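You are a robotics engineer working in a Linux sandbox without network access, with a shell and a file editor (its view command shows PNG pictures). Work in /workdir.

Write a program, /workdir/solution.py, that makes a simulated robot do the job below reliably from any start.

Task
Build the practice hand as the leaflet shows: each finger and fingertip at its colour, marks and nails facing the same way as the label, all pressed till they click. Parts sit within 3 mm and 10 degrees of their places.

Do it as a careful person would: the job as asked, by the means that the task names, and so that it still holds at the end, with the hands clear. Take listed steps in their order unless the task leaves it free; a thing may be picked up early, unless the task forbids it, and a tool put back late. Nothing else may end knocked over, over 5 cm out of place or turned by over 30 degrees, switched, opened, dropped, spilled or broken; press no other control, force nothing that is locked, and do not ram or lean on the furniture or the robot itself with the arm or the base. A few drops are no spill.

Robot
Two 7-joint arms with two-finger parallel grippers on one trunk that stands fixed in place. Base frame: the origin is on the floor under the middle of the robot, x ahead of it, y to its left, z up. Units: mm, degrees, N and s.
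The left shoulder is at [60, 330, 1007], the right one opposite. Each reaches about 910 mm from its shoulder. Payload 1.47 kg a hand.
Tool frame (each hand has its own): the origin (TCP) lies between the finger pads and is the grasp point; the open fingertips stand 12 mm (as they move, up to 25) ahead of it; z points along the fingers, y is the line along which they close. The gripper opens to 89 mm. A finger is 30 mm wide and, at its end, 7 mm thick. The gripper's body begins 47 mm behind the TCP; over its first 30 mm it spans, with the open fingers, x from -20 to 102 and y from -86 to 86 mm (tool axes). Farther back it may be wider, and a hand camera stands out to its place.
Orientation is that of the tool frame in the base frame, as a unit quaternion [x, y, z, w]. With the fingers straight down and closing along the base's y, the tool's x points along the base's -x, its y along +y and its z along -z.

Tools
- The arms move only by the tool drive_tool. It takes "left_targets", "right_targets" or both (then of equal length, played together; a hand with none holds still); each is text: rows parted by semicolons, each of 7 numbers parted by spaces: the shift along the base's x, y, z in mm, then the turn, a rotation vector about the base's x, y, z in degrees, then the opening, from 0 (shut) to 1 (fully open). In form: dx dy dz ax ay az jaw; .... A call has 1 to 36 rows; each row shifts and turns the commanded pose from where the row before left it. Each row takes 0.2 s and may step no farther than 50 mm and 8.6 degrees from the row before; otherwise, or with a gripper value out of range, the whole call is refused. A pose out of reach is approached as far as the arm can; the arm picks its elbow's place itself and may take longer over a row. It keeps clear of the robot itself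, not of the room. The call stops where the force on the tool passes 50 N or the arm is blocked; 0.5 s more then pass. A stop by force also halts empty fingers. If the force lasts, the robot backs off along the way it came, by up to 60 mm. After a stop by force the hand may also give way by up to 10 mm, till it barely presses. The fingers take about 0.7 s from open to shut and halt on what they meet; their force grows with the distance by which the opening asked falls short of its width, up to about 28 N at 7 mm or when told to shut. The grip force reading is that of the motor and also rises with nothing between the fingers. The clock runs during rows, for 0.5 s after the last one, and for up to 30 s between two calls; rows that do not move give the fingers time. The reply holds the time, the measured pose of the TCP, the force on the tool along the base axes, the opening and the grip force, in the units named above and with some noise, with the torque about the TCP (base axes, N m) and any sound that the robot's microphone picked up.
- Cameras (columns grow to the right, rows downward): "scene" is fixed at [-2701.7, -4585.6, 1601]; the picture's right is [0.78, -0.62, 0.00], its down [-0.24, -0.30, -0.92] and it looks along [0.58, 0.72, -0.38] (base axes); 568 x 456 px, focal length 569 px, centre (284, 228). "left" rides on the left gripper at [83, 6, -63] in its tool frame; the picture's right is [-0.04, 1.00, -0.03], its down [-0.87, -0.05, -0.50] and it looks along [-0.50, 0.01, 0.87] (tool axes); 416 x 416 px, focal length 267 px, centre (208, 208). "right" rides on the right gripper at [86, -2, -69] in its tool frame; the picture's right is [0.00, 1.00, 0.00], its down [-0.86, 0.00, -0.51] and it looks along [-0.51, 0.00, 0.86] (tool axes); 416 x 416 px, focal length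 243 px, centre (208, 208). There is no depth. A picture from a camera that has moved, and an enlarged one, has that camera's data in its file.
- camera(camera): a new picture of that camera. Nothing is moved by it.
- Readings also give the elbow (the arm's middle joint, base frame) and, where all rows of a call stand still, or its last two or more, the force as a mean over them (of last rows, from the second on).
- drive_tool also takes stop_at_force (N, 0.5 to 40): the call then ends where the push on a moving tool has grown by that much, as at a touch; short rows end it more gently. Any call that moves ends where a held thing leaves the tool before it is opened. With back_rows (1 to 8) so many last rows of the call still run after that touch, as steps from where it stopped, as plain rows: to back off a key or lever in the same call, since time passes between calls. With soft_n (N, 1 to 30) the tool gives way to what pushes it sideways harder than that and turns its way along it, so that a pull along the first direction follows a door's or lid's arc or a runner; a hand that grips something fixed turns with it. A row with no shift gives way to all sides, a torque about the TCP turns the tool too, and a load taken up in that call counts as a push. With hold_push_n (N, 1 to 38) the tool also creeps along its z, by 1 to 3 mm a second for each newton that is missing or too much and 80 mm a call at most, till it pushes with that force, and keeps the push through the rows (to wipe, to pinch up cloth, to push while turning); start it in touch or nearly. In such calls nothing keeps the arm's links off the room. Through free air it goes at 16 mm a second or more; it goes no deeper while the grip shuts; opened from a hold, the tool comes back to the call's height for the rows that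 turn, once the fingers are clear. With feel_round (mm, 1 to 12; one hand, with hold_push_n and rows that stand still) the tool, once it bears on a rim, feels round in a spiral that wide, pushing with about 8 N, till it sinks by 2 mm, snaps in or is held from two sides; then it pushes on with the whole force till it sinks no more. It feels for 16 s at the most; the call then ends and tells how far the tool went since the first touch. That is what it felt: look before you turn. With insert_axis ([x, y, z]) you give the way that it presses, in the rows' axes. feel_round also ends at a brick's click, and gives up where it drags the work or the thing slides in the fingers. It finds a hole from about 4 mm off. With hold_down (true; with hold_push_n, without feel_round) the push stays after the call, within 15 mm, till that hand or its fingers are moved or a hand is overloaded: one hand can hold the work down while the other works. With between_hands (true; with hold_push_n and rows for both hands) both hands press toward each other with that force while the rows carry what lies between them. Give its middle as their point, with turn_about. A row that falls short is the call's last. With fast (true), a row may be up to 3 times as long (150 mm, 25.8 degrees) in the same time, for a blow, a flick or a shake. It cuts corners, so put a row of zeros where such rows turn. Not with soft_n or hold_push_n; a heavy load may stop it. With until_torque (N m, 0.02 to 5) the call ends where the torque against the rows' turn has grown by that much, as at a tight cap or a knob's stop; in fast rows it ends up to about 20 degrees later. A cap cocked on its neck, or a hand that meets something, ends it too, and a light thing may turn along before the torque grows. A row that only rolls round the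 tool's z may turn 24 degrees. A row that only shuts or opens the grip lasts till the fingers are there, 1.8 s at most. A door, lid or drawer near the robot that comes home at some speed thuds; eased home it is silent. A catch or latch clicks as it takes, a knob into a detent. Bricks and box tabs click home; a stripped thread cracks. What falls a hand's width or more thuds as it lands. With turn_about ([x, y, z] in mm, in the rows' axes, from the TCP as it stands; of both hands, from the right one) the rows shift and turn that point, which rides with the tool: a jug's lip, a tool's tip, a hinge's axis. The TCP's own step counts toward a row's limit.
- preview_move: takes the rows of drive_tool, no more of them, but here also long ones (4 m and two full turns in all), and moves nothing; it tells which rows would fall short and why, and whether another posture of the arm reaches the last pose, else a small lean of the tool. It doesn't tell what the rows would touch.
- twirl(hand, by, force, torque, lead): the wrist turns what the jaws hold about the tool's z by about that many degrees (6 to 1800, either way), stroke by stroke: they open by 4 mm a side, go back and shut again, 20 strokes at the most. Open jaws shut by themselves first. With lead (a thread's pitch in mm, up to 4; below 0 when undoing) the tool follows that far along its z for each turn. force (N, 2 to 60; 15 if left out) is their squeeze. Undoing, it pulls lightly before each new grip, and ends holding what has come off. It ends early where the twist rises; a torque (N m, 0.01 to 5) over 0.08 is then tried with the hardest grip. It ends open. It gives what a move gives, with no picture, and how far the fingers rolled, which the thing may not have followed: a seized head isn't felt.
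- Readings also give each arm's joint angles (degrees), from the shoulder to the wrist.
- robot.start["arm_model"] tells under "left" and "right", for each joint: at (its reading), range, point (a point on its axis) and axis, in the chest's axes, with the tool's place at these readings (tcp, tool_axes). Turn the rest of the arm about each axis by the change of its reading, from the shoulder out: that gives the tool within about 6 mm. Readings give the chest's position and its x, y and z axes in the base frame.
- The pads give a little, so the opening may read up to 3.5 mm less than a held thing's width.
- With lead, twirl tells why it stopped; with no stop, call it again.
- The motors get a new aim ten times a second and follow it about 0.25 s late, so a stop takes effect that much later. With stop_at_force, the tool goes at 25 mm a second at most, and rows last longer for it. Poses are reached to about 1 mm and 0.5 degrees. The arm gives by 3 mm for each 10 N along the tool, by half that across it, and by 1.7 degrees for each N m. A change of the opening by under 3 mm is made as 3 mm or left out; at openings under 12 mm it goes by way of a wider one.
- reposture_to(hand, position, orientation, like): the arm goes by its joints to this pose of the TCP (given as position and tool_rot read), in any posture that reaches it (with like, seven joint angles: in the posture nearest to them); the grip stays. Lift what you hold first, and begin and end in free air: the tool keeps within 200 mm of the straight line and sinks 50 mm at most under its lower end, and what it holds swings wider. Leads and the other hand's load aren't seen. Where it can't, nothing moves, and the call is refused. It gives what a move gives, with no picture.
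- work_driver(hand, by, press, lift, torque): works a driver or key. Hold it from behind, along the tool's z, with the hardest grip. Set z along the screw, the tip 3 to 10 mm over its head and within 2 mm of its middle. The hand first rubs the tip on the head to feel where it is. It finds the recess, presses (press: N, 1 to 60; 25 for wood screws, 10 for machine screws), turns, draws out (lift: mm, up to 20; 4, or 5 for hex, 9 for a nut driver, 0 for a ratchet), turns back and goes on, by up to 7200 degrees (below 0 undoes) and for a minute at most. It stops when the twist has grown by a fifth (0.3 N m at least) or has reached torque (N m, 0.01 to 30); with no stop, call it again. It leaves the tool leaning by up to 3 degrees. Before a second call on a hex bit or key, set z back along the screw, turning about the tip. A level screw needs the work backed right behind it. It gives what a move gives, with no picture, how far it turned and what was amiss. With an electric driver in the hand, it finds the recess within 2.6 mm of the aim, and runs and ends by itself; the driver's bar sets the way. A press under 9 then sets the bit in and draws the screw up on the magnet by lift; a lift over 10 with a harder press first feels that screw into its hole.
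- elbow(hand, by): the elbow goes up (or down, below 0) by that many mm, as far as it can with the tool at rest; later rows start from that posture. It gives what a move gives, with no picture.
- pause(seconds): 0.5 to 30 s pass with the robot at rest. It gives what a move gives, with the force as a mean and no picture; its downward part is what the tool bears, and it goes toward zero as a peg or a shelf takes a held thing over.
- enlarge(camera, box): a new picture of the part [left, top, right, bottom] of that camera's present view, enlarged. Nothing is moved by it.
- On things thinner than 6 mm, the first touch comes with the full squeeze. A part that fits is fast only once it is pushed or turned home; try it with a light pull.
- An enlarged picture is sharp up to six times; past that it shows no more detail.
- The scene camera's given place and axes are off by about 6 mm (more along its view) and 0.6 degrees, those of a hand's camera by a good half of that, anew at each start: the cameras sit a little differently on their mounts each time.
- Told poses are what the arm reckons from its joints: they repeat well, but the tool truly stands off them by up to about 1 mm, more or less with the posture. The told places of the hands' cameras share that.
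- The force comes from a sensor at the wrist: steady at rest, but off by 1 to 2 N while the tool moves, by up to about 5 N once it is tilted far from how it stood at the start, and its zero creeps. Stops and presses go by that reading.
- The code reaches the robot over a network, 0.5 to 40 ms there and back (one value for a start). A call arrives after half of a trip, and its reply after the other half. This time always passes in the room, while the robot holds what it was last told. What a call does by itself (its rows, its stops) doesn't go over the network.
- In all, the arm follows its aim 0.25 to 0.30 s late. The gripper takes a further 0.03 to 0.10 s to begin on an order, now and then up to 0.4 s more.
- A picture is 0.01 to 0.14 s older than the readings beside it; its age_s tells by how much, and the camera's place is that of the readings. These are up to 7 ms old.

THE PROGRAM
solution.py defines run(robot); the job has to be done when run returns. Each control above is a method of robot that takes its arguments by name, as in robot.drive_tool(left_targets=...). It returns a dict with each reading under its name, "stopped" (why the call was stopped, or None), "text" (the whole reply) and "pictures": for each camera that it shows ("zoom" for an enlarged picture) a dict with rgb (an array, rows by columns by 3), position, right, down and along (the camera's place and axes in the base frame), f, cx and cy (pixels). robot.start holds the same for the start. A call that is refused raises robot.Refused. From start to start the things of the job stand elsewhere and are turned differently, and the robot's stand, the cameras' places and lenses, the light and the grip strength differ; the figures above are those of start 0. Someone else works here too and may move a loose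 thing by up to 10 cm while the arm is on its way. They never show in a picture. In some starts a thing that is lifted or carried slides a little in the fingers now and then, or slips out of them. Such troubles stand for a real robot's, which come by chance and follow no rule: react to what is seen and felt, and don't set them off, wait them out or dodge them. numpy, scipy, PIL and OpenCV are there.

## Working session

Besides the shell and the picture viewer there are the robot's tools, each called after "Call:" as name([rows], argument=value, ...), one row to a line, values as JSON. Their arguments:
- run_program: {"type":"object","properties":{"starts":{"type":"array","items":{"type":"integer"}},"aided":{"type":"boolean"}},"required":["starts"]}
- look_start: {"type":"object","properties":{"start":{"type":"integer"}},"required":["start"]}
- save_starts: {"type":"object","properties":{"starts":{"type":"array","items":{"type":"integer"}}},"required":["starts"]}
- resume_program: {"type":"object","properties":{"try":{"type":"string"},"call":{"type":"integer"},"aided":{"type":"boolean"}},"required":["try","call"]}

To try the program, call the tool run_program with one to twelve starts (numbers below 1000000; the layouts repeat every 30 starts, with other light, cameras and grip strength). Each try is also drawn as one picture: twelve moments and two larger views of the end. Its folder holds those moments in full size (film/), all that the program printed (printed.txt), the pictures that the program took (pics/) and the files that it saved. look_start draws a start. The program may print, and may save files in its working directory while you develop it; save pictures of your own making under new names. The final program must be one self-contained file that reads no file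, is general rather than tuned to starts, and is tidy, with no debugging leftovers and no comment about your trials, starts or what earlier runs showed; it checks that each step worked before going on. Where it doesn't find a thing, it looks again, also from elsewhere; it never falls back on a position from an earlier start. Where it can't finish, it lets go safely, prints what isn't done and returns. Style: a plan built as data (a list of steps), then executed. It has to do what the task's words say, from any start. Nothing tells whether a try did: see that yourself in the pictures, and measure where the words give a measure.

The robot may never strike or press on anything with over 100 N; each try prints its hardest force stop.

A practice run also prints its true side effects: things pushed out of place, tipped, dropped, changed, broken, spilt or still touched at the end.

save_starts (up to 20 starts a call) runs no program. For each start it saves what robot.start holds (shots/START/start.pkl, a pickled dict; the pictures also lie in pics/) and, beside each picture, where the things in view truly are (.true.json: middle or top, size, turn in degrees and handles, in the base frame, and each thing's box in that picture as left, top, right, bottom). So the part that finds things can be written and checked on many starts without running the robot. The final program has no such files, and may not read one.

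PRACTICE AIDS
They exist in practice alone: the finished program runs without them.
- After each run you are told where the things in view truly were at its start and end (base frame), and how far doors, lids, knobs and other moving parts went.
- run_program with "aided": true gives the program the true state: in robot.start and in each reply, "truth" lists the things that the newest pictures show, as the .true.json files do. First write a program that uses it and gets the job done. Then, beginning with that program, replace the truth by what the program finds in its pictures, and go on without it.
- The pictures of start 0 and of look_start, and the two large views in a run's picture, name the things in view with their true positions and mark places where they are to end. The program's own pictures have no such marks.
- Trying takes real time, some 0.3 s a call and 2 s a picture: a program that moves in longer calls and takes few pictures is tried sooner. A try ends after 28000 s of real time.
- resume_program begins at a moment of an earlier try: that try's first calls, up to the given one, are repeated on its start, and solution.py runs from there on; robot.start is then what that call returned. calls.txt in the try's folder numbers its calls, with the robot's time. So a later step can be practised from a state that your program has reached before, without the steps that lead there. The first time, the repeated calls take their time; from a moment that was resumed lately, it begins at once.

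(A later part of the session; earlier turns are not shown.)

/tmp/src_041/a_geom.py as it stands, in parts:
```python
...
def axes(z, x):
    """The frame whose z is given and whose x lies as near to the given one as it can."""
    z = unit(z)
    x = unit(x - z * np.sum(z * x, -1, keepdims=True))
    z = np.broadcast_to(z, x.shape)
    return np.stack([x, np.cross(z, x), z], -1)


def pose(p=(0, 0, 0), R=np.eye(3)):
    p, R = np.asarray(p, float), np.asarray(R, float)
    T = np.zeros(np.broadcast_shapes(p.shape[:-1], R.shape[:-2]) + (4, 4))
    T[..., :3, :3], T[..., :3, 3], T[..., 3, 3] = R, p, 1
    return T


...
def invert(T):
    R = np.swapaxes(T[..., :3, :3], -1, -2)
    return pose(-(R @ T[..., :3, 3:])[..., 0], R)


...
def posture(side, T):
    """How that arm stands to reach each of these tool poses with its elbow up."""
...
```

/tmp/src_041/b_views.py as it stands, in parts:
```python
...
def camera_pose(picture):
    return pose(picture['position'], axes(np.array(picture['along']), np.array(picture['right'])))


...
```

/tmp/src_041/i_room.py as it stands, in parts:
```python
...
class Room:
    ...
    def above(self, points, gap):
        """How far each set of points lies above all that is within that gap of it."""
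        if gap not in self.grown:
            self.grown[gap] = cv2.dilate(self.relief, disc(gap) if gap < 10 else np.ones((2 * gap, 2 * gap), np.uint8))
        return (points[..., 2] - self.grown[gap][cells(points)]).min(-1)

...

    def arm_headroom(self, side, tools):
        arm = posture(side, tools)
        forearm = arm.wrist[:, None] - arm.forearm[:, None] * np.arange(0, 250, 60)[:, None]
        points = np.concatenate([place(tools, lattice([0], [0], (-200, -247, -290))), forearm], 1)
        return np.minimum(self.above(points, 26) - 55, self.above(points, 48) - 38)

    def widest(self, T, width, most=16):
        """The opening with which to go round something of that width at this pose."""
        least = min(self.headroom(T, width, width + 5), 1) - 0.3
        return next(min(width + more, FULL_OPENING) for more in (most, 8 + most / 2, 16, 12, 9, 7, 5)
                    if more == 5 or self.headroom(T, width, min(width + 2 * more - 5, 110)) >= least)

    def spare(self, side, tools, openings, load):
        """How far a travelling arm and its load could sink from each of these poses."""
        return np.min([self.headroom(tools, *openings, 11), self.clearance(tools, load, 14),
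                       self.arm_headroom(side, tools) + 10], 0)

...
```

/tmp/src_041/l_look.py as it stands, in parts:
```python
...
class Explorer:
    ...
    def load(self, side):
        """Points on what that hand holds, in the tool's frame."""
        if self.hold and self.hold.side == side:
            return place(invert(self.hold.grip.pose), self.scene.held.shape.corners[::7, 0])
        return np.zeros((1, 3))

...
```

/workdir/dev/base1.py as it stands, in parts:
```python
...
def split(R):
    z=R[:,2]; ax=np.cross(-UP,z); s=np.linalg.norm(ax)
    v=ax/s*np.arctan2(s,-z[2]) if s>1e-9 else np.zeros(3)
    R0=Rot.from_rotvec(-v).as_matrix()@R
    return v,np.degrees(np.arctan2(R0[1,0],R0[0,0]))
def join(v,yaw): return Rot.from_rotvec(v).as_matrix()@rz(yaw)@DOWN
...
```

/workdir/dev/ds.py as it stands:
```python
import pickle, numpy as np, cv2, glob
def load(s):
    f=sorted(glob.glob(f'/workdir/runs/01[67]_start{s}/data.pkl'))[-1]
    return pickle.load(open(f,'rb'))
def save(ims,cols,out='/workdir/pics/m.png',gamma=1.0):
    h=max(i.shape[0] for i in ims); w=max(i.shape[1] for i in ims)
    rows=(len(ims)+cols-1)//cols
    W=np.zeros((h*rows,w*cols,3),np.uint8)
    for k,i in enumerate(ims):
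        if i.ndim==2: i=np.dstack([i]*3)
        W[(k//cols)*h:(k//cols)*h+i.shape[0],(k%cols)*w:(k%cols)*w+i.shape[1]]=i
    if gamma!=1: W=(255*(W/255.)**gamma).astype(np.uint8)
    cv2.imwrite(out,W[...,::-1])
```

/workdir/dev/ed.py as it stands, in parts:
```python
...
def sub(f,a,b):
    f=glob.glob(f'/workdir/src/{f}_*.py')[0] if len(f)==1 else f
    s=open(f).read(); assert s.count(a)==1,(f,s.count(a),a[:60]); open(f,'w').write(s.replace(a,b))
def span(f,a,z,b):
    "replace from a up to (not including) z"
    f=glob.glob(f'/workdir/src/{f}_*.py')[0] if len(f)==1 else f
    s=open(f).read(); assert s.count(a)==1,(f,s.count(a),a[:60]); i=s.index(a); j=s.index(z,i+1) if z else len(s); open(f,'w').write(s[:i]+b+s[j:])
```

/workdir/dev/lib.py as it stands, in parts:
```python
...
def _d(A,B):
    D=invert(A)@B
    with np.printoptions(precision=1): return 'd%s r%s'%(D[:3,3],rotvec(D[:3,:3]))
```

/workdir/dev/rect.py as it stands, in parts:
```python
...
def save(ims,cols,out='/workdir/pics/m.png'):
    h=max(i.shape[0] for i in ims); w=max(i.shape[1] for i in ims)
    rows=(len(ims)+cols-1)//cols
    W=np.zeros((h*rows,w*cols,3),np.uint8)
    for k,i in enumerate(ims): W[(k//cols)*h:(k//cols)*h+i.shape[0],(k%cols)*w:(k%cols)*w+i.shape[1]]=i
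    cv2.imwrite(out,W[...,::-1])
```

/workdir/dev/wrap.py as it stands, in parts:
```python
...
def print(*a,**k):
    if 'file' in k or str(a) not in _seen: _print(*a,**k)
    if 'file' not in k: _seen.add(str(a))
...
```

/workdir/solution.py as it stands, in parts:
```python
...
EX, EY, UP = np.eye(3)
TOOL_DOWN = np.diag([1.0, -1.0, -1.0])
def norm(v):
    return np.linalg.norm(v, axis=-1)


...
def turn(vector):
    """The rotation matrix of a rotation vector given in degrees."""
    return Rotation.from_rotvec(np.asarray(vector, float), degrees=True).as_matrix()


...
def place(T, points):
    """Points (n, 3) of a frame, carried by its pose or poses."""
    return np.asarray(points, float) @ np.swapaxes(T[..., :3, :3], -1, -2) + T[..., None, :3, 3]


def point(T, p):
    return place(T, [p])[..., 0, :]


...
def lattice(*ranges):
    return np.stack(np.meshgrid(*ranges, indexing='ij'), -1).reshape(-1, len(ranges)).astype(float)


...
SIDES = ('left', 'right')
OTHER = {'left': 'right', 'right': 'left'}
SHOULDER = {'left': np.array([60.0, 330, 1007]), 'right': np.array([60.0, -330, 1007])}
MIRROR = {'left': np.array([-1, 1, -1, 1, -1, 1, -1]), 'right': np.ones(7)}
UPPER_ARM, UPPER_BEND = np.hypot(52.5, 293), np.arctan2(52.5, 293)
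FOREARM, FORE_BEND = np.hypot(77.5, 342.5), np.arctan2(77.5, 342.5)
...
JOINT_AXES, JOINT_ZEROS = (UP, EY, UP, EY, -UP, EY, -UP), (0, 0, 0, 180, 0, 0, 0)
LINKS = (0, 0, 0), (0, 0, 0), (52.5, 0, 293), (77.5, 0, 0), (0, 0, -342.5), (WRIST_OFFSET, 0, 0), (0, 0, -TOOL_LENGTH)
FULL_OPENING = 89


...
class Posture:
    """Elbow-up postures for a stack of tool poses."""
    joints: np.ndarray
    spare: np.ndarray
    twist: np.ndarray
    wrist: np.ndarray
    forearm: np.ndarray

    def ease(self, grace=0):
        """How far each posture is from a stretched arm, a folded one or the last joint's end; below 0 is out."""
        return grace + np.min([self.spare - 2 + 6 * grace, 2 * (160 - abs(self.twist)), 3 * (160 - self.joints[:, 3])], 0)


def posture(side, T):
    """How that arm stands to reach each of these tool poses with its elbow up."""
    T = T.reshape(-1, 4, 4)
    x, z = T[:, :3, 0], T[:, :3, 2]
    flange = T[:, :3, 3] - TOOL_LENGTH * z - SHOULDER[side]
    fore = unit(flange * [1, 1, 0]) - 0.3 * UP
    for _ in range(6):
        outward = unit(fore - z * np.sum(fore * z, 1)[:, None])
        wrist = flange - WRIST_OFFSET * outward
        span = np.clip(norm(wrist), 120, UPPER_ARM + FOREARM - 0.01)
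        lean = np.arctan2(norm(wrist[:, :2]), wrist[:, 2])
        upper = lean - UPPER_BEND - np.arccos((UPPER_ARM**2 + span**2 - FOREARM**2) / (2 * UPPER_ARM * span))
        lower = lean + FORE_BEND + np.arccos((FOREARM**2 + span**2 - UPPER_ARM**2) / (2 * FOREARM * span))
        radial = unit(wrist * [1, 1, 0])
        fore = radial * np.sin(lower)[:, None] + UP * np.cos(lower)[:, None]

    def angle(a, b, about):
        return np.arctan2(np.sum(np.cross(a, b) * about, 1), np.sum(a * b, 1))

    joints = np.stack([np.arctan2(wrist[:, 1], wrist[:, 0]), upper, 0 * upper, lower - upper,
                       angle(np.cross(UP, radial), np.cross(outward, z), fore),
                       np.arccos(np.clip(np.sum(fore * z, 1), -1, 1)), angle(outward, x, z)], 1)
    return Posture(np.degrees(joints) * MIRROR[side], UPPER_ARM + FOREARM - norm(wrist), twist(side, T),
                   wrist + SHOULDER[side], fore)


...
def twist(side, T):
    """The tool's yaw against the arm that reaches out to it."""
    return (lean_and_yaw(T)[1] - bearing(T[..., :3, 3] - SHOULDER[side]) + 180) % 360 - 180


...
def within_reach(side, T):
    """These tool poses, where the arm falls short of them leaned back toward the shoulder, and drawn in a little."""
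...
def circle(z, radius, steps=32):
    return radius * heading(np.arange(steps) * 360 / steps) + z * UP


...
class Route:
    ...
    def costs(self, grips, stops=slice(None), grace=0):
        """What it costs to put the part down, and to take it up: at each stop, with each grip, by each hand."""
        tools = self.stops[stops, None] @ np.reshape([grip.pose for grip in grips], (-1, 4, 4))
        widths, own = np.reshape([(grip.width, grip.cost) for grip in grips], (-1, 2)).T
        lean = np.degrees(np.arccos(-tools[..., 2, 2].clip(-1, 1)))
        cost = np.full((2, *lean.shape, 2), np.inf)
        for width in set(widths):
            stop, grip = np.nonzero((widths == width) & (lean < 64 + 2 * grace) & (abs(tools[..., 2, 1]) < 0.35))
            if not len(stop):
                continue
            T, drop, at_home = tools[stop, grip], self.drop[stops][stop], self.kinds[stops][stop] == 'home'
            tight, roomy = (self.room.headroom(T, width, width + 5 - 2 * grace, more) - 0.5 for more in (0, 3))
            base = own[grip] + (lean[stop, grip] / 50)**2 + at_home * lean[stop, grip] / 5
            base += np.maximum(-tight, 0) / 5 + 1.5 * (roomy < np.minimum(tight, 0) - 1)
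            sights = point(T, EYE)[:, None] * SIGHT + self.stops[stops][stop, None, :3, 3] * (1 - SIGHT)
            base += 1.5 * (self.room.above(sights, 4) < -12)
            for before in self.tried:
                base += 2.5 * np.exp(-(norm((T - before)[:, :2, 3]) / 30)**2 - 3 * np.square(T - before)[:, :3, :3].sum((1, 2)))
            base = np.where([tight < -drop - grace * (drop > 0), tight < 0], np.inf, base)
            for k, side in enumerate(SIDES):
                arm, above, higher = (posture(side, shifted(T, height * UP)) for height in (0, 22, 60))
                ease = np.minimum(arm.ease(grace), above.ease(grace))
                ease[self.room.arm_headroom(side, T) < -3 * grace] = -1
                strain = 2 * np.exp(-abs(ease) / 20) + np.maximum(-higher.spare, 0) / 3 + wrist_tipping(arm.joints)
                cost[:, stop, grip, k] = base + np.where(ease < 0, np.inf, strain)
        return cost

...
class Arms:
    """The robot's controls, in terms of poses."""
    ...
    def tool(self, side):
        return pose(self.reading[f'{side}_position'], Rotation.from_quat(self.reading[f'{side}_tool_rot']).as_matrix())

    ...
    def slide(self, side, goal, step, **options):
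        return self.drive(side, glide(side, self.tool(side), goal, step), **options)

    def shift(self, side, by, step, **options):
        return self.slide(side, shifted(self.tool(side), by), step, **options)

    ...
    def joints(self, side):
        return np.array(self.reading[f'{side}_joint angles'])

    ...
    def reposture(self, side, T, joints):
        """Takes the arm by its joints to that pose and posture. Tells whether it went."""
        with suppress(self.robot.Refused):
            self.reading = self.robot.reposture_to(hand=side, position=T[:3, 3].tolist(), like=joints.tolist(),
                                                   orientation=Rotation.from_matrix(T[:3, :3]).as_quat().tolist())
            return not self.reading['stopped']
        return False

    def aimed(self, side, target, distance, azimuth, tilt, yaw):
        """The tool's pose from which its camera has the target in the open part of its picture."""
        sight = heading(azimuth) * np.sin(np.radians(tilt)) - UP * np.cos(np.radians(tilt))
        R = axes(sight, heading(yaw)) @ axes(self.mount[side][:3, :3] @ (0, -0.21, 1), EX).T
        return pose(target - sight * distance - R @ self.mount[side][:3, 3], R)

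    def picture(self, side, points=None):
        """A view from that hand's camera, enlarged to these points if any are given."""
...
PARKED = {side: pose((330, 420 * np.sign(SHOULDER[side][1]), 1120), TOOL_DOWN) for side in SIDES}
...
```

View /workdir/pics/m.png

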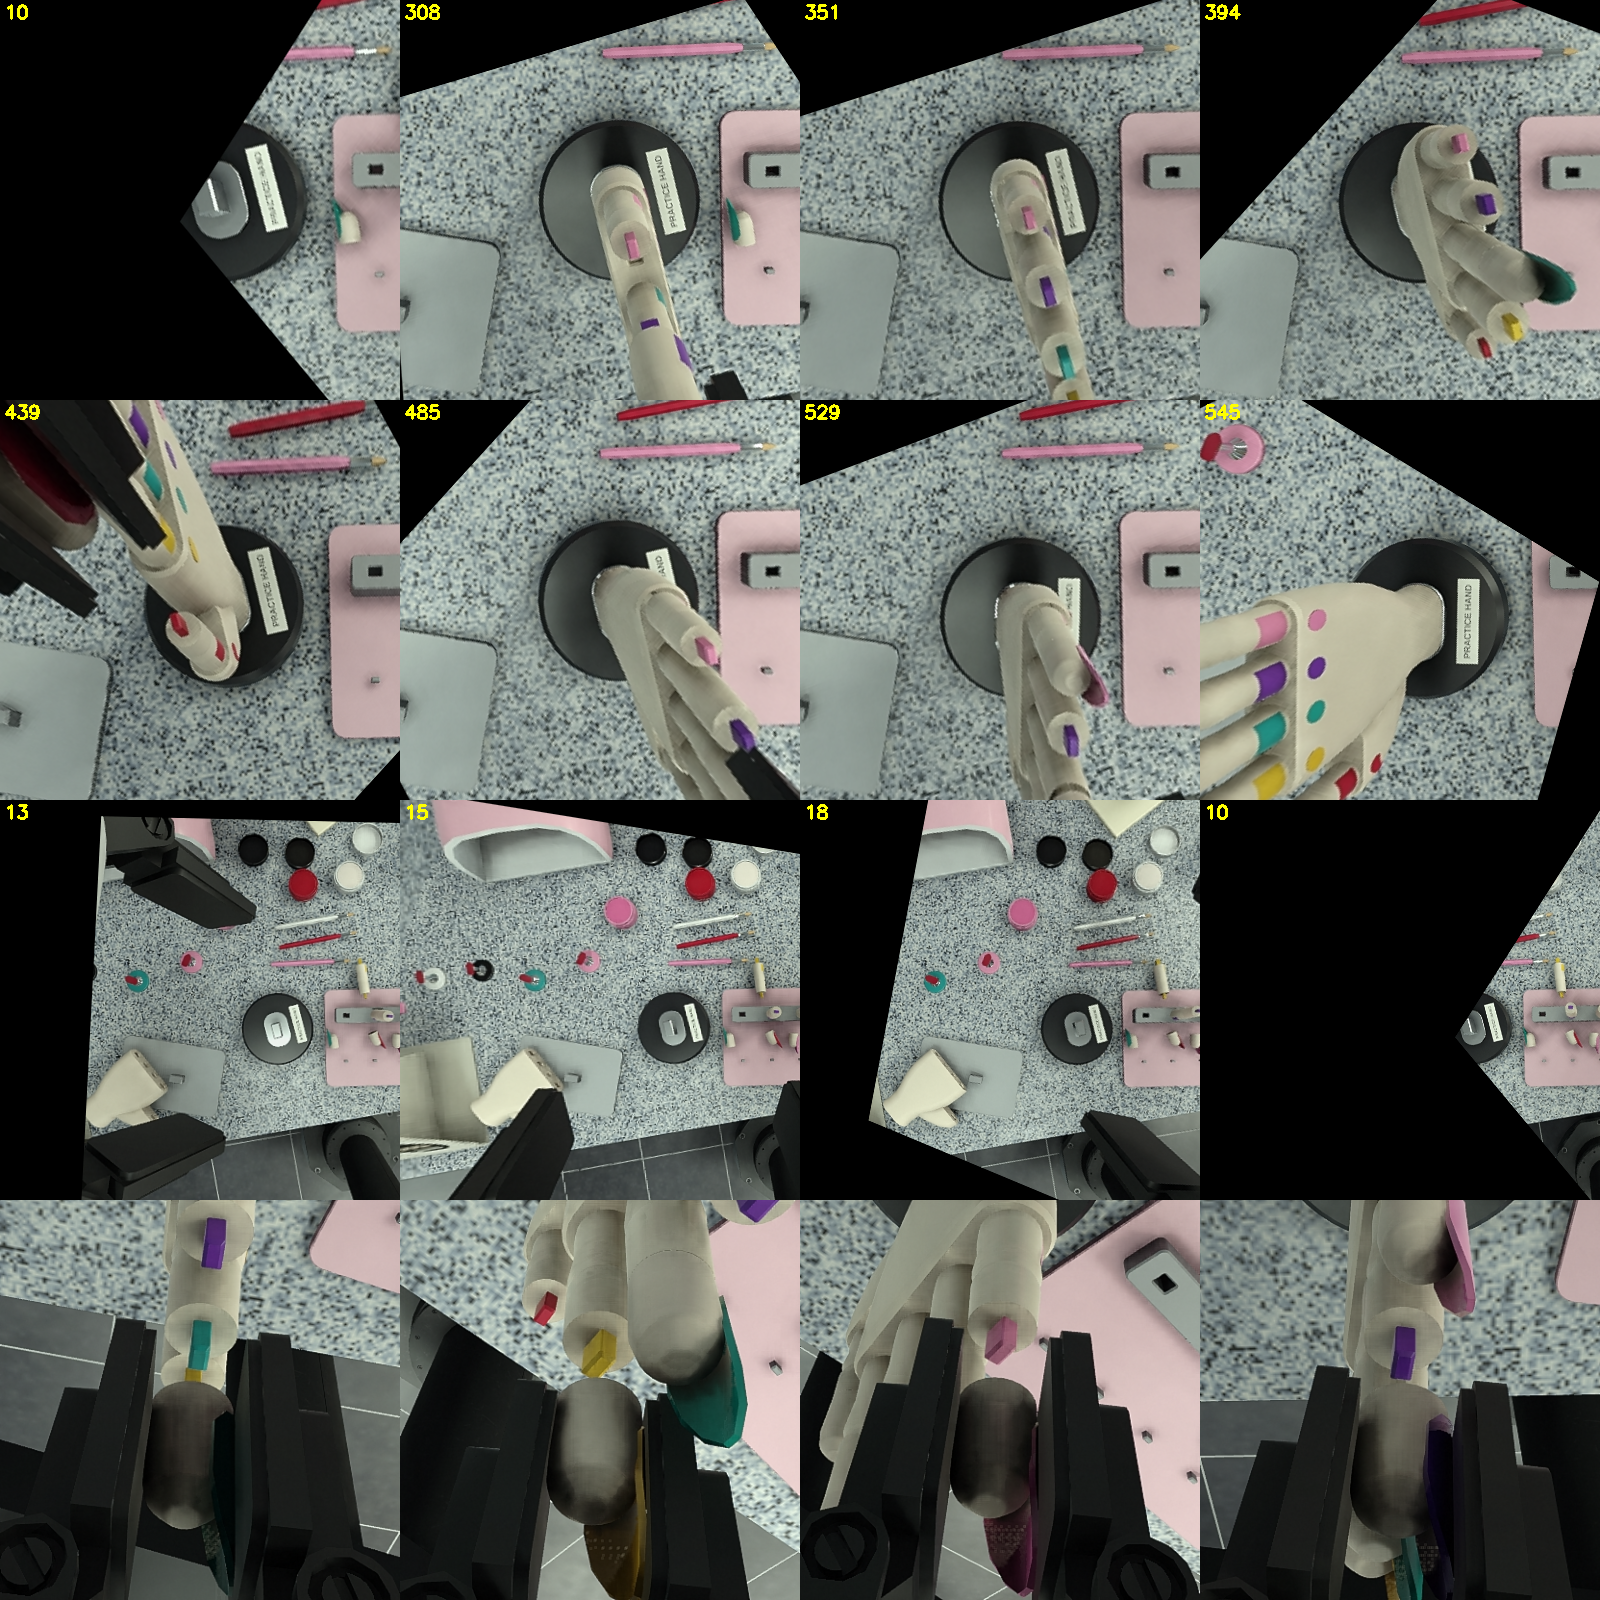

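```bash
cd /workdir && export OMP_NUM_THREADS=1; cat > /tmp/a.py <<'E'
exec(open('/workdir/dev/lib.py').read())
import json
r='/workdir/runs/041_start20/pics/'
c0=camera_pose(json.load(open(r+'000_left.json')))
print(c0)
mount=pose((83,6,-63),axes(np.array([-.5,.01,.87]),np.array([-.04,1,-.03])))
for n in (506,511,519):
    T=camera_pose(json.load(open(r+f'{n}_zoom.json')))@invert(mount)
    p=posture('left',T); print(n,T[:3,3],T[:3,2],p.joints,p.wrist,p.forearm,p.spare)
E
python3 /tmp/a.py; grep -l "forearm" runs/*/printed.txt runs/*/log.txt | head -20; grep -h "blocked" runs/0[34]*/log.txt | cut -c1-160 | head
```

```text
[[  -0.06    0.86    0.51  351.8 ]
 [   0.99    0.09   -0.04  467.6 ]
 [  -0.08    0.51   -0.86 1104.6 ]
 [   0.      0.      0.      1.  ]]
506 [597.44  51.9  796.49] [-0.25 -0.75 -0.61] [[  10.98   46.     -0.     88.62   56.92   69.12 -130.74]] [[595.46 226.13 987.34]] [[ 0.7  -0.14 -0.7 ]] [103.03]
511 [646.91 426.74 817.85] [ 0.24 -0.58 -0.78] [[-21.42  35.56  -0.    98.15  48.58  57.01  72.41]] [[ 538.71  517.83 1034.14]] [[ 0.67  0.26 -0.69]] [133.87]
519 [659.64 406.78 852.8 ] [-0.09 -0.07 -0.99] [[ -8.53  36.72  -0.    83.4    3.86  65.43 115.31]] [[ 606.31  411.93 1105.61]] [[ 0.86  0.13 -0.5 ]] [87.67]
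runs/041_start20/printed.txt
runs/031_start61/log.txt
runs/034_start42/log.txt
runs/034_start46/log.txt
 1085 c435    STOP None stopped in row 5 (left hand): the arm was blocked (forearm on something outside); the commanded pose is now the measured one
 1086 c435   push None stopped in row 5 (left hand): the arm was blocked (forearm on something outside); the commanded pose is now the measured one moved [ 1.1 
 1104 c444    STOP None stopped in row 6 (left hand): the arm was blocked (forearm on something outside); the commanded pose is now the measured one
 1106 c444   push None stopped in row 6 (left hand): the arm was blocked (forearm on something outside); the commanded pose is now the measured one moved [-1.1 
  398 c150    STOP None stopped in row 7 (left hand): the arm was blocked (forearm on something outside); the commanded pose is now the measured one
  400 c150   push 6 stopped in row 7 (left hand): the arm was blocked (forearm on something outside); the commanded pose is now the measured one moved [7.3 0.5 
  400 c151    STOP None stopped in row 2 (left hand): the arm was blocked (forearm on something outside); the commanded pose is now the measured one
  402 c151   push 6 stopped in row 2 (left hand): the arm was blocked (forearm on something outside); the commanded pose is now the measured one moved [11.2  2.
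  402 c152    STOP None stopped in row 12 (left hand): the arm was blocked (forearm on something outside); the commanded pose is now the measured one
  405 c152   push 6 stopped in row 12 (left hand): the arm was blocked (forearm on something outside); the commanded pose is now the measured one moved [13.9  0
```

```bash
cd /workdir && export OMP_NUM_THREADS=1; cat > dev/x_arm.py <<'E'

def run(robot):
    import pickle
    A=Arms(robot); out=[]
    for side in SIDES:
        A.shift(side, (PARKED[side] - A.tool(side))[2, 3] * UP, 40)
        A.reposture(side, PARKED[side], posture(side, PARKED[side]).joints[0]); A.slide(side, PARKED[side], 40)
    for side in SIDES:
        o=OTHER[side]; s=np.sign(SHOULDER[side][1])
        T=pose((560,200*s,1060),TOOL_DOWN); A.slide(side,T,40)
        w=posture(side,T).wrist[0]
        for az,tilt,d in ((90,88,420),(65,85,420),(115,75,420)):
            P=A.aimed(o,w,d,az*s,tilt,az*s)
            P=within_reach(o,P)
            print(side,az,A.slide(o,P,40),P[:3,3].round())
            v=A.picture(o); out.append((side,A.joints(side),A.tool(side),v.rgb,v.camera,v.f,v.centre))
        A.slide(o,PARKED[o],40); A.slide(side,PARKED[side],40)
        T=pose((420,-60*s,1060),turn(-45*s*UP)@TOOL_DOWN); A.slide(side,T,40)
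        w=posture(side,T).wrist[0]
        for az,tilt,d in ((130,80,400),):
            P=within_reach(o,A.aimed(o,w,d,az*s,tilt,az*s))
            print(side,az,A.slide(o,P,40),P[:3,3].round())
            v=A.picture(o); out.append((side,A.joints(side),A.tool(side),v.rgb,v.camera,v.f,v.centre))
        A.slide(o,PARKED[o],40); A.slide(side,PARKED[side],40)
    pickle.dump(out,open('arm.pkl','wb'))
E
cat src/*.py dev/x_arm.py > solution.py
```

```text
(no output)
```

Call:
run_program(starts=[20], aided=true)

```text
start 20: the program ran to its end; ended at 102 s after 34 calls; force stops 0; side effects: none; picture: runs/047_start20/film.png
truly, at the start (base frame, mm): practice hand stand middle [599.0, 315.0, 783.0], turned 15.0 degrees; plastic palm middle [481.0, 566.0, 782.0], turned 39.0 degrees; plastic thumb middle [709.0, 57.0, 769.0], turned -68.0 degrees; plastic index finger middle [686.0, 169.0, 772.0], turned 69.0 degrees; plastic long finger middle [627.0, -2.0, 807.0], turned -80.0 degrees; plastic ring finger middle [623.0, 148.0, 804.0], turned -95.0 degrees; plastic little finger middle [624.0, 98.0, 797.0], turned 87.0 degrees; red fingertip middle [577.0, 144.0, 774.0], turned -64.0 degrees; yellow fingertip middle [590.0, -78.0, 768.0], turned -75.0 degrees; teal fingertip middle [584.0, 221.0, 774.0], turned 99.0 degrees; purple fingertip middle [586.0, 47.0, 774.0], turned 153.0 degrees; pink fingertip middle [572.0, 110.0, 774.0], turned -91.0 degrees; grey parts board middle [514.0, 505.0, 769.0], turned -99.0 degrees; practice nail middle [682.0, 564.0, 771.0], turned -22.0 degrees; practice nail middle [716.0, 469.0, 771.0], turned -114.0 degrees; pink parts board middle [584.0, 97.0, 769.0], turned -89.0 degrees
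truly, at the end (base frame, mm): practice hand stand middle [599.0, 315.0, 783.0], turned 15.0 degrees; plastic palm middle [481.0, 566.0, 782.0], turned 39.0 degrees; plastic thumb middle [709.0, 57.0, 769.0], turned -68.0 degrees; plastic index finger middle [686.0, 169.0, 772.0], turned 69.0 degrees; plastic long finger middle [627.0, -2.0, 807.0], turned -80.0 degrees; plastic ring finger middle [623.0, 148.0, 804.0], turned -95.0 degrees; plastic little finger middle [624.0, 98.0, 797.0], turned 87.0 degrees; red fingertip middle [577.0, 144.0, 774.0], turned -64.0 degrees; yellow fingertip middle [590.0, -78.0, 768.0], turned -75.0 degrees; teal fingertip middle [584.0, 221.0, 774.0], turned 99.0 degrees; purple fingertip middle [586.0, 47.0, 774.0], turned 153.0 degrees; pink fingertip middle [572.0, 110.0, 774.0], turned -91.0 degrees; grey parts board middle [514.0, 505.0, 769.0], turned -99.0 degrees
left 90 None [ 488. -112. 1256.]
left 65 None [ 347.  -84. 1274.]
left 115 None [ 626.  -83. 1332.]
left 130 None [ 568. -244. 1300.]
right 90 None [ 480.  116. 1260.]
right 65 None [ 338.   84. 1277.]
right 115 None [ 620.   89. 1336.]
right 130 None [ 564.  251. 1303.]
```

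```bash
cd /workdir && export OMP_NUM_THREADS=1; cat src/*.py > solution.py; cat > /tmp/a.py <<'E'
exec(open('/workdir/dev/lib.py').read())
out=pickle.load(open('/workdir/runs/047_start20/arm.pkl','rb'))
def frames(side,j):
    T=pose(SHOULDER[side]); F=[]
    for axis,link,a in zip(JOINT_AXES,LINKS,j*MIRROR[side]-JOINT_ZEROS):
        T=T@pose(R=turn(a*axis))@pose(link); F.append(T)
    return F
ims=[]
for side,j,tool,rgb,cam,f,c in out:
    F=frames(side,j); print(side,j,_d(F[-1]@pose(R=TOOL_DOWN),tool))
    im=cv2.resize(rgb,None,fx=1,fy=1).copy()
    def pr(p): l=(p-cam[:3,3])@cam[:3,:3]; return tuple(np.rint(c+f*l[:2]/l[2]).astype(int).tolist())
    for A,B in zip(F[1:],F[2:]):
        if (A[:3,3]-cam[:3,3])@cam[:3,2]>30: cv2.line(im,pr(A[:3,3]),pr(B[:3,3]),(255,0,0),1)
    W=F[4]
    for y in (-100,-50,50,100): cv2.circle(im,pr(point(W,(0,y,0))),2,(0,255,0) if y>0 else (0,0,255),-1)
    ims.append(im)
save(ims,4)
E
python3 /tmp/a.py
```

```text
left [-7.   7.9 23.6 93.  -3.5 79.7 16.8] d[-0.3  0.4 -0.5] r[-0.   0.1  0.1]
left [-7.   7.9 23.6 93.  -3.5 79.7 16.8] d[-0.3  0.5 -0.4] r[0.1 0.1 0.1]
left [-7.   7.9 23.6 93.  -3.5 79.7 16.8] d[-0.3  0.3 -0.5] r[0.1 0.1 0.1]
left [ 9.7 13.9 43.7 88.6 -9.6 81.6  9.2] d[ 0.1  0.4 -0.1] r[ 0. -0. -0.]
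right [12.9  7.3  1.7 93.   0.  79.7 14.7] d[ 0.  -0.  -0.7] r[0.  0.1 0. ]
right [12.9  7.3  1.8 93.   0.  79.7 14.7] d[ 0.2  0.7 -0.6] r[ 0.   0.1 -0. ]
right [12.9  7.3  1.8 92.9  0.  79.7 14.7] d[-0.1  0.9  0. ] r[-0.  -0.   0.1]
right [27.7 11.2 22.3 88.7 -4.4 81.2  5.4] d[ 0.1 -0.  -0.5] r[-0.   0.1 -0.1]
```

View /workdir/pics/m.png

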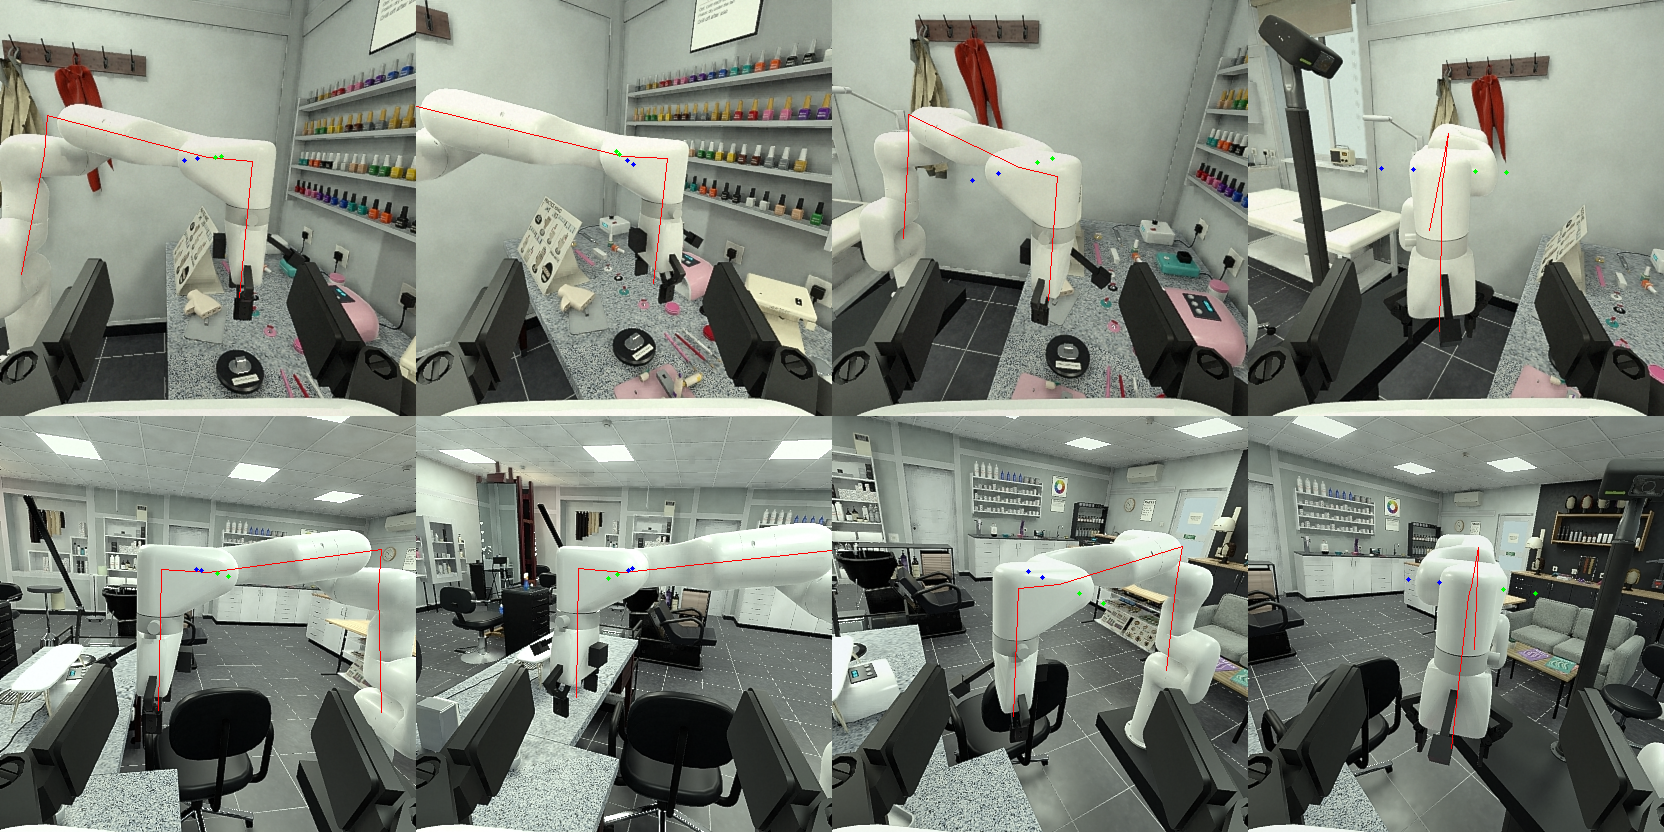

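```bash
cd /workdir && export OMP_NUM_THREADS=1; cat dev/ed.py; python3 - <<'E'
exec(open('/workdir/dev/ed.py').read())
sub('a','''    wrist: np.ndarray
    forearm: np.ndarray

''','''    forearm: np.ndarray

''')
sub('a','''"""Elbow-up postures for a stack of tool poses."""''','''"""Elbow-up postures for a stack of tool poses. The forearm is given as points along its core."""''')
sub('a','''    return Posture(np.degrees(joints) * MIRROR[side], UPPER_ARM + FOREARM - norm(wrist), twist(side, T),
                   wrist + SHOULDER[side], fore)''','''    forearm = pose(wrist + SHOULDER[side], axes(fore, np.cross(outward, z) * np.sign(SHOULDER[side][1])))
    return Posture(np.degrees(joints) * MIRROR[side], UPPER_ARM + FOREARM - norm(wrist), twist(side, T),
                   place(forearm, FOREARM_CORE))''')
sub('a','''FULL_OPENING = 89
''','''# Near the wrist, the forearm bulges away from the trunk.
FOREARM_CORE = np.vstack([lattice([0], [0], range(-240, 1, 60)), [(48, 0, 0), (48, 0, -60), (28, 0, -120)]])
FULL_OPENING = 89
''')
span('i','    def arm_headroom','    def widest','''    def arm_headroom(self, side, tools, more=0):
        points = np.concatenate([place(tools, lattice([0], [0], (-200, -247, -280))), posture(side, tools).forearm], 1)
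        return np.minimum(self.above(points, 26 + more) - 55, self.above(points, 48 + more) - 38)

''')
sub('i','self.arm_headroom(side, tools) + 10]','self.arm_headroom(side, tools, 11) + 5]')
sub('j','''                cost[:, stop, grip, k] = base''','''                strain += 2 * (self.room.arm_headroom(side, T, 20) < 15)
                cost[:, stop, grip, k] = base''')
E
grep -n "\.wrist\|\.forearm" src/*.py; sed -n '/def arm_headroom/,/def spare/p' src/i_room.py; cat > /tmp/a.py <<'E'
exec(open('/workdir/dev/lib.py').read())
for s in SIDES: print(posture(s,pose((560,SHOULDER[s][1],900),TOOL_DOWN)).forearm)
E
python3 /tmp/a.py; tail -45 runs/045_start28/solution.py; cat runs/045_start28/printed.txt | cut -c1-220
```

```text
import glob
def sub(f,a,b):
    f=glob.glob(f'/workdir/src/{f}_*.py')[0] if len(f)==1 else f
    s=open(f).read(); assert s.count(a)==1,(f,s.count(a),a[:60]); open(f,'w').write(s.replace(a,b))
def span(f,a,z,b):
    "replace from a up to (not including) z"
    f=glob.glob(f'/workdir/src/{f}_*.py')[0] if len(f)==1 else f
    s=open(f).read(); assert s.count(a)==1,(f,s.count(a),a[:60]); i=s.index(a); j=s.index(z,i+1) if z else len(s); open(f,'w').write(s[:i]+b+s[j:])
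src/i_room.py:50:        points = np.concatenate([place(tools, lattice([0], [0], (-200, -247, -280))), posture(side, tools).forearm], 1)
    def arm_headroom(self, side, tools, more=0):
        points = np.concatenate([place(tools, lattice([0], [0], (-200, -247, -280))), posture(side, tools).forearm], 1)
        return np.minimum(self.above(points, 26 + more) - 55, self.above(points, 48 + more) - 38)

    def widest(self, T, width, most=16):
        """The opening with which to go round something of that width at this pose."""
        least = min(self.headroom(T, width, width + 5), 1) - 0.3
        return next(min(width + more, FULL_OPENING) for more in (most, 8 + most / 2, 16, 12, 9, 7, 5)
                    if more == 5 or self.headroom(T, width, min(width + 2 * more - 5, 110)) >= least)

    def spare(self, side, tools, openings, load):
[[[ 290.31  330.   1288.72]
  [ 338.74  330.   1253.29]
  [ 387.16  330.   1217.86]
  [ 435.58  330.   1182.43]
  [ 484.    330.   1147.  ]
  [ 484.    378.   1147.  ]
  [ 435.58  378.   1182.43]
  [ 387.16  358.   1217.86]]]
[[[ 290.31 -330.   1288.72]
  [ 338.74 -330.   1253.29]
  [ 387.16 -330.   1217.86]
  [ 435.58 -330.   1182.43]
  [ 484.   -330.   1147.  ]
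  [ 484.   -378.   1147.  ]
  [ 435.58 -378.   1182.43]
  [ 387.16 -358.   1217.86]]]
import numpy as np
def run(robot):
    side='right'; last=[robot.start]
    def rows(R,**k):
        r=last[0]=robot.drive_tool(**{side+'_targets':';'.join([' '.join('%.2f'%v for v in x)+' 0' for x in R]+['0 0 0 0 0 0 0']*3)},**k)
        t={t['name']:t for t in robot.camera(camera=side)['truth']}
        print(str([r[side+'_wrist_force'],r[side+'_torque'],r[side+'_opening'],r['stopped'] or '',*[(*map(int,t[n]['centre']),t[n]['tilt']) for n in ('plastic long finger','pink parts board') if n in t]]).replace(' ',''))
        return r
    ax=np.array([-.139*.07,-.99*.07,0.02,.99,-.139,0])
    f=np.array([726-1.25,-353.5-8.9,785])
    for k in range(9): rows([ax*2]*3,turn_about=(f-last[0][side+'_position']).tolist())
    for k in range(3): rows([[0,0,1.5,0,0,0]]*2)
[[-1.0,2.8,-0.4],[-0.05,-0.13,0.11],16.8,'',(726,-357,814,3),(699,-251,776,0)]
[[0.9,1.1,-0.3],[-0.27,-0.16,0.04],17.3,'',(725,-361,815,7),(699,-253,776,0)]
[[-0.6,1.4,0.8],[-0.32,-0.06,0.0],17.3,'',(725,-365,815,12),(698,-253,776,0)]
[[-1.3,1.7,1.7],[-0.47,-0.12,0.0],17.3,'',(725,-368,815,18),(697,-254,777,0)]
[[-1.3,1.7,2.3],[-0.53,-0.09,-0.05],17.3,'',(724,-372,815,23),(697,-254,779,1)]
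[[0.2,2.0,3.4],[-0.5,-0.04,-0.07],17.3,'',(724,-375,815,29),(697,-254,780,2)]
[[-1.1,2.3,5.5],[-0.44,0.01,-0.07],17.3,'',(724,-378,814,35),(697,-255,783,3)]
[[-2.1,1.7,7.5],[-0.42,0.1,-0.05],17.3,'',(723,-382,814,40),(696,-255,785,4)]
[[-2.0,1.5,9.7],[-0.36,0.05,-0.08],17.3,'',(723,-385,813,46),(696,-256,788,5)]
[[2.2,2.8,2.8],[-0.3,-0.09,-0.15],17.3,'',(723,-384,811,46),(696,-255,777,0)]
[[2.1,0.6,-0.3],[-0.19,-0.1,-0.17],17.3,'',(722,-385,811,47),(695,-255,776,0)]
[[0.6,0.7,-0.2],[-0.2,0.01,-0.05],17.3,'',(721,-385,815,47),(695,-255,778,1)]
```

Call:
save_starts(starts=[50,51,52,53,54,55,56,57,58,59])

```text
shots/50: start.pkl, pics/000_scene.true.json, pics/000_right.true.json, pics/000_left.true.json
shots/51: start.pkl, pics/000_scene.true.json, pics/000_right.true.json, pics/000_left.true.json
shots/52: start.pkl, pics/000_scene.true.json, pics/000_right.true.json, pics/000_left.true.json
shots/53: start.pkl, pics/000_scene.true.json, pics/000_right.true.json, pics/000_left.true.json
shots/54: start.pkl, pics/000_scene.true.json, pics/000_right.true.json, pics/000_left.true.json
shots/55: start.pkl, pics/000_scene.true.json, pics/000_right.true.json, pics/000_left.true.json
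shots/56: start.pkl, pics/000_scene.true.json, pics/000_right.true.json, pics/000_left.true.json
shots/57: start.pkl, pics/000_scene.true.json, pics/000_right.true.json, pics/000_left.true.json
shots/58: start.pkl, pics/000_scene.true.json, pics/000_right.true.json, pics/000_left.true.json
shots/59: start.pkl, pics/000_scene.true.json, pics/000_right.true.json, pics/000_left.true.json
```

```bash
cd /workdir && ls shots | tr '\n' ' '; cat > /tmp/a.py <<'E'
import json,glob,pickle,numpy as np
TR=pickle.load(open('/workdir/dev/truths.pkl','rb'))
for s in range(50,60):
    t={}
    for f in glob.glob(f'/workdir/shots/{s}/pics/*.true.json'):
        j=json.load(open(f)); j=j if isinstance(j,list) else j.get('things',j)
        for x in j: t[x['name']]=x
    TR[s]=t
for s,t in TR.items():
    r=t.get('pink parts board'); o=[]
    if not r: print(s,'no rack',len(t)); continue
    if s==50: print(r)
    key=[k for k in r if 'turn' in k or 'yaw' in k][0]
    a=np.radians(r[key]); R=np.array([[np.cos(a),np.sin(a)],[-np.sin(a),np.cos(a)]])
    n=0
    for k,v in t.items():
        if 'finger' in k or 'thumb' in k:
            n+=1
            if v.get('tilt',0)<60: o.append('%s%s y%d t%d'%(k.split()[1][:4] if 'tip' not in k else 'TIP'+k[:3],(R@(np.array(v['centre'])-r['centre'])[:2]).round().astype(int),(v[key]-r[key]+45)%360-45,v.get('tilt',0)))
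    print(s,n,'; '.join(o))
E
python3 /tmp/a.py
```

```text
0 1 10 11 12 13 14 15 16 17 18 19 2 3 30 31 32 33 4 5 50 51 52 53 54 55 56 57 58 59 6 60 61 62 63 7 8 9 0 10 long[104  18] y10 t0; ring[-51  39] y8 t0; TIPred[ 13 -37] y187 t0; TIPpin[-26 -59] y171 t0
1 10 long[100  40] y0 t0; ring[-50  40] y-7 t0
2 10 inde[-50  40] y180 t0; long[-100   41] y180 t0; ring[100  39] y5 t0; litt[ 0 40] y0 t0; TIPred[-33 -37] y186 t0
3 10 long[100  40] y188 t0; ring[-50  41] y-6 t0; TIPred[-30 -42] y30 t0
4 10 inde[-58  16] y23 t0; long[-101   40] y179 t0; ring[94 14] y4 t0; TIPpur[ 30 -43] y192 t0
5 10 long[99 40] y186 t0; ring[-50  39] y184 t0; TIPred[ 63 -38] y192 t0; TIPpur[-76 -45] y-9 t0
6 10 long[-40  17] y9 t0; ring[ 0 40] y171 t0; litt[101  39] y8 t0; TIPtea[-89 -34] y15 t0
7 10 long[99 40] y0 t0; ring[-50  40] y0 t0; litt[ 0 40] y180 t0
8 10 long[100  40] y0 t0; ring[-50  40] y180 t0; TIPpin[ 13 -49] y156 t0
9 10 inde[-101   40] y0 t0; long[100  39] y0 t0; ring[-50  40] y0 t0; TIPpur[ 44 -65] y-19 t0
40 10 inde[-100   40] y0 t0; long[100  40] y180 t0; ring[-50  40] y-9 t0
41 10 long[100  39] y0 t0; ring[-50  40] y187 t0; TIPred[-64 -63] y181 t0; TIPpin[-17 -21] y193 t0
42 10 long[-50  40] y171 t0; ring[100  40] y182 t0
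43 10 inde[-46  18] y168 t0; long[99 40] y0 t0; ring[-101   41] y-6 t0; TIPred[-48 -29] y179 t0
44 10 long[100  40] y0 t0; ring[-51  40] y189 t0
45 10 long[100  40] y180 t0; ring[-50  41] y0 t0; TIPpur[ 67 -55] y183 t0
46 10 long[-50  39] y180 t0; ring[100  41] y185 t0; litt[-1 40] y-6 t0; TIPred[-39 -45] y192 t0; TIPpin[  5 -65] y173 t0
47 10 long[100  41] y180 t0; ring[-51  39] y0 t0
48 10 long[100  41] y4 t0; ring[-51  40] y180 t0
49 10 long[100  39] y175 t0; ring[-50  40] y180 t0
{'name': 'pink parts board', 'centre': [584.0, 97.0, 769.0], 'size': [270.0, 170.0, 19.0], 'yaw': -89.0, 'tilt': 0, 'foot_top_z': [760.0, 779.0], 'box': [0, 149, 105, 256]}
50 10 long[100  41] y9 t0; ring[-50  40] y-6 t0; litt[ 0 40] y176 t0
51 10 inde[-100   41] y180 t0; long[100  14] y-5 t0; ring[-46  14] y179 t0
52 9 long[100  39] y0 t0; ring[-50  40] y182 t0; litt[ 0 39] y270 t0; TIPpin[  0 -40] y0 t0
53 10 long[100  39] y0 t0; ring[-50  41] y0 t0; TIPred[-32 -32] y184 t0
54 10 inde[-100   39] y0 t0; long[101  40] y0 t0; ring[-49  40] y-4 t0; TIPtea[-128  -40] y170 t0; TIPpur[ 50 -40] y0 t0
55 10 long[101  40] y0 t0; ring[-49  40] y0 t0
56 10 inde[-100   40] y-1 t0; long[101  41] y0 t0; ring[-49  40] y173 t0; TIPred[-30 -32] y166 t0
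57 10 long[100  40] y0 t0; ring[-50  39] y0 t0; TIPyel[123 -45] y174 t0
58 no rack 10
59 no rack 15
```

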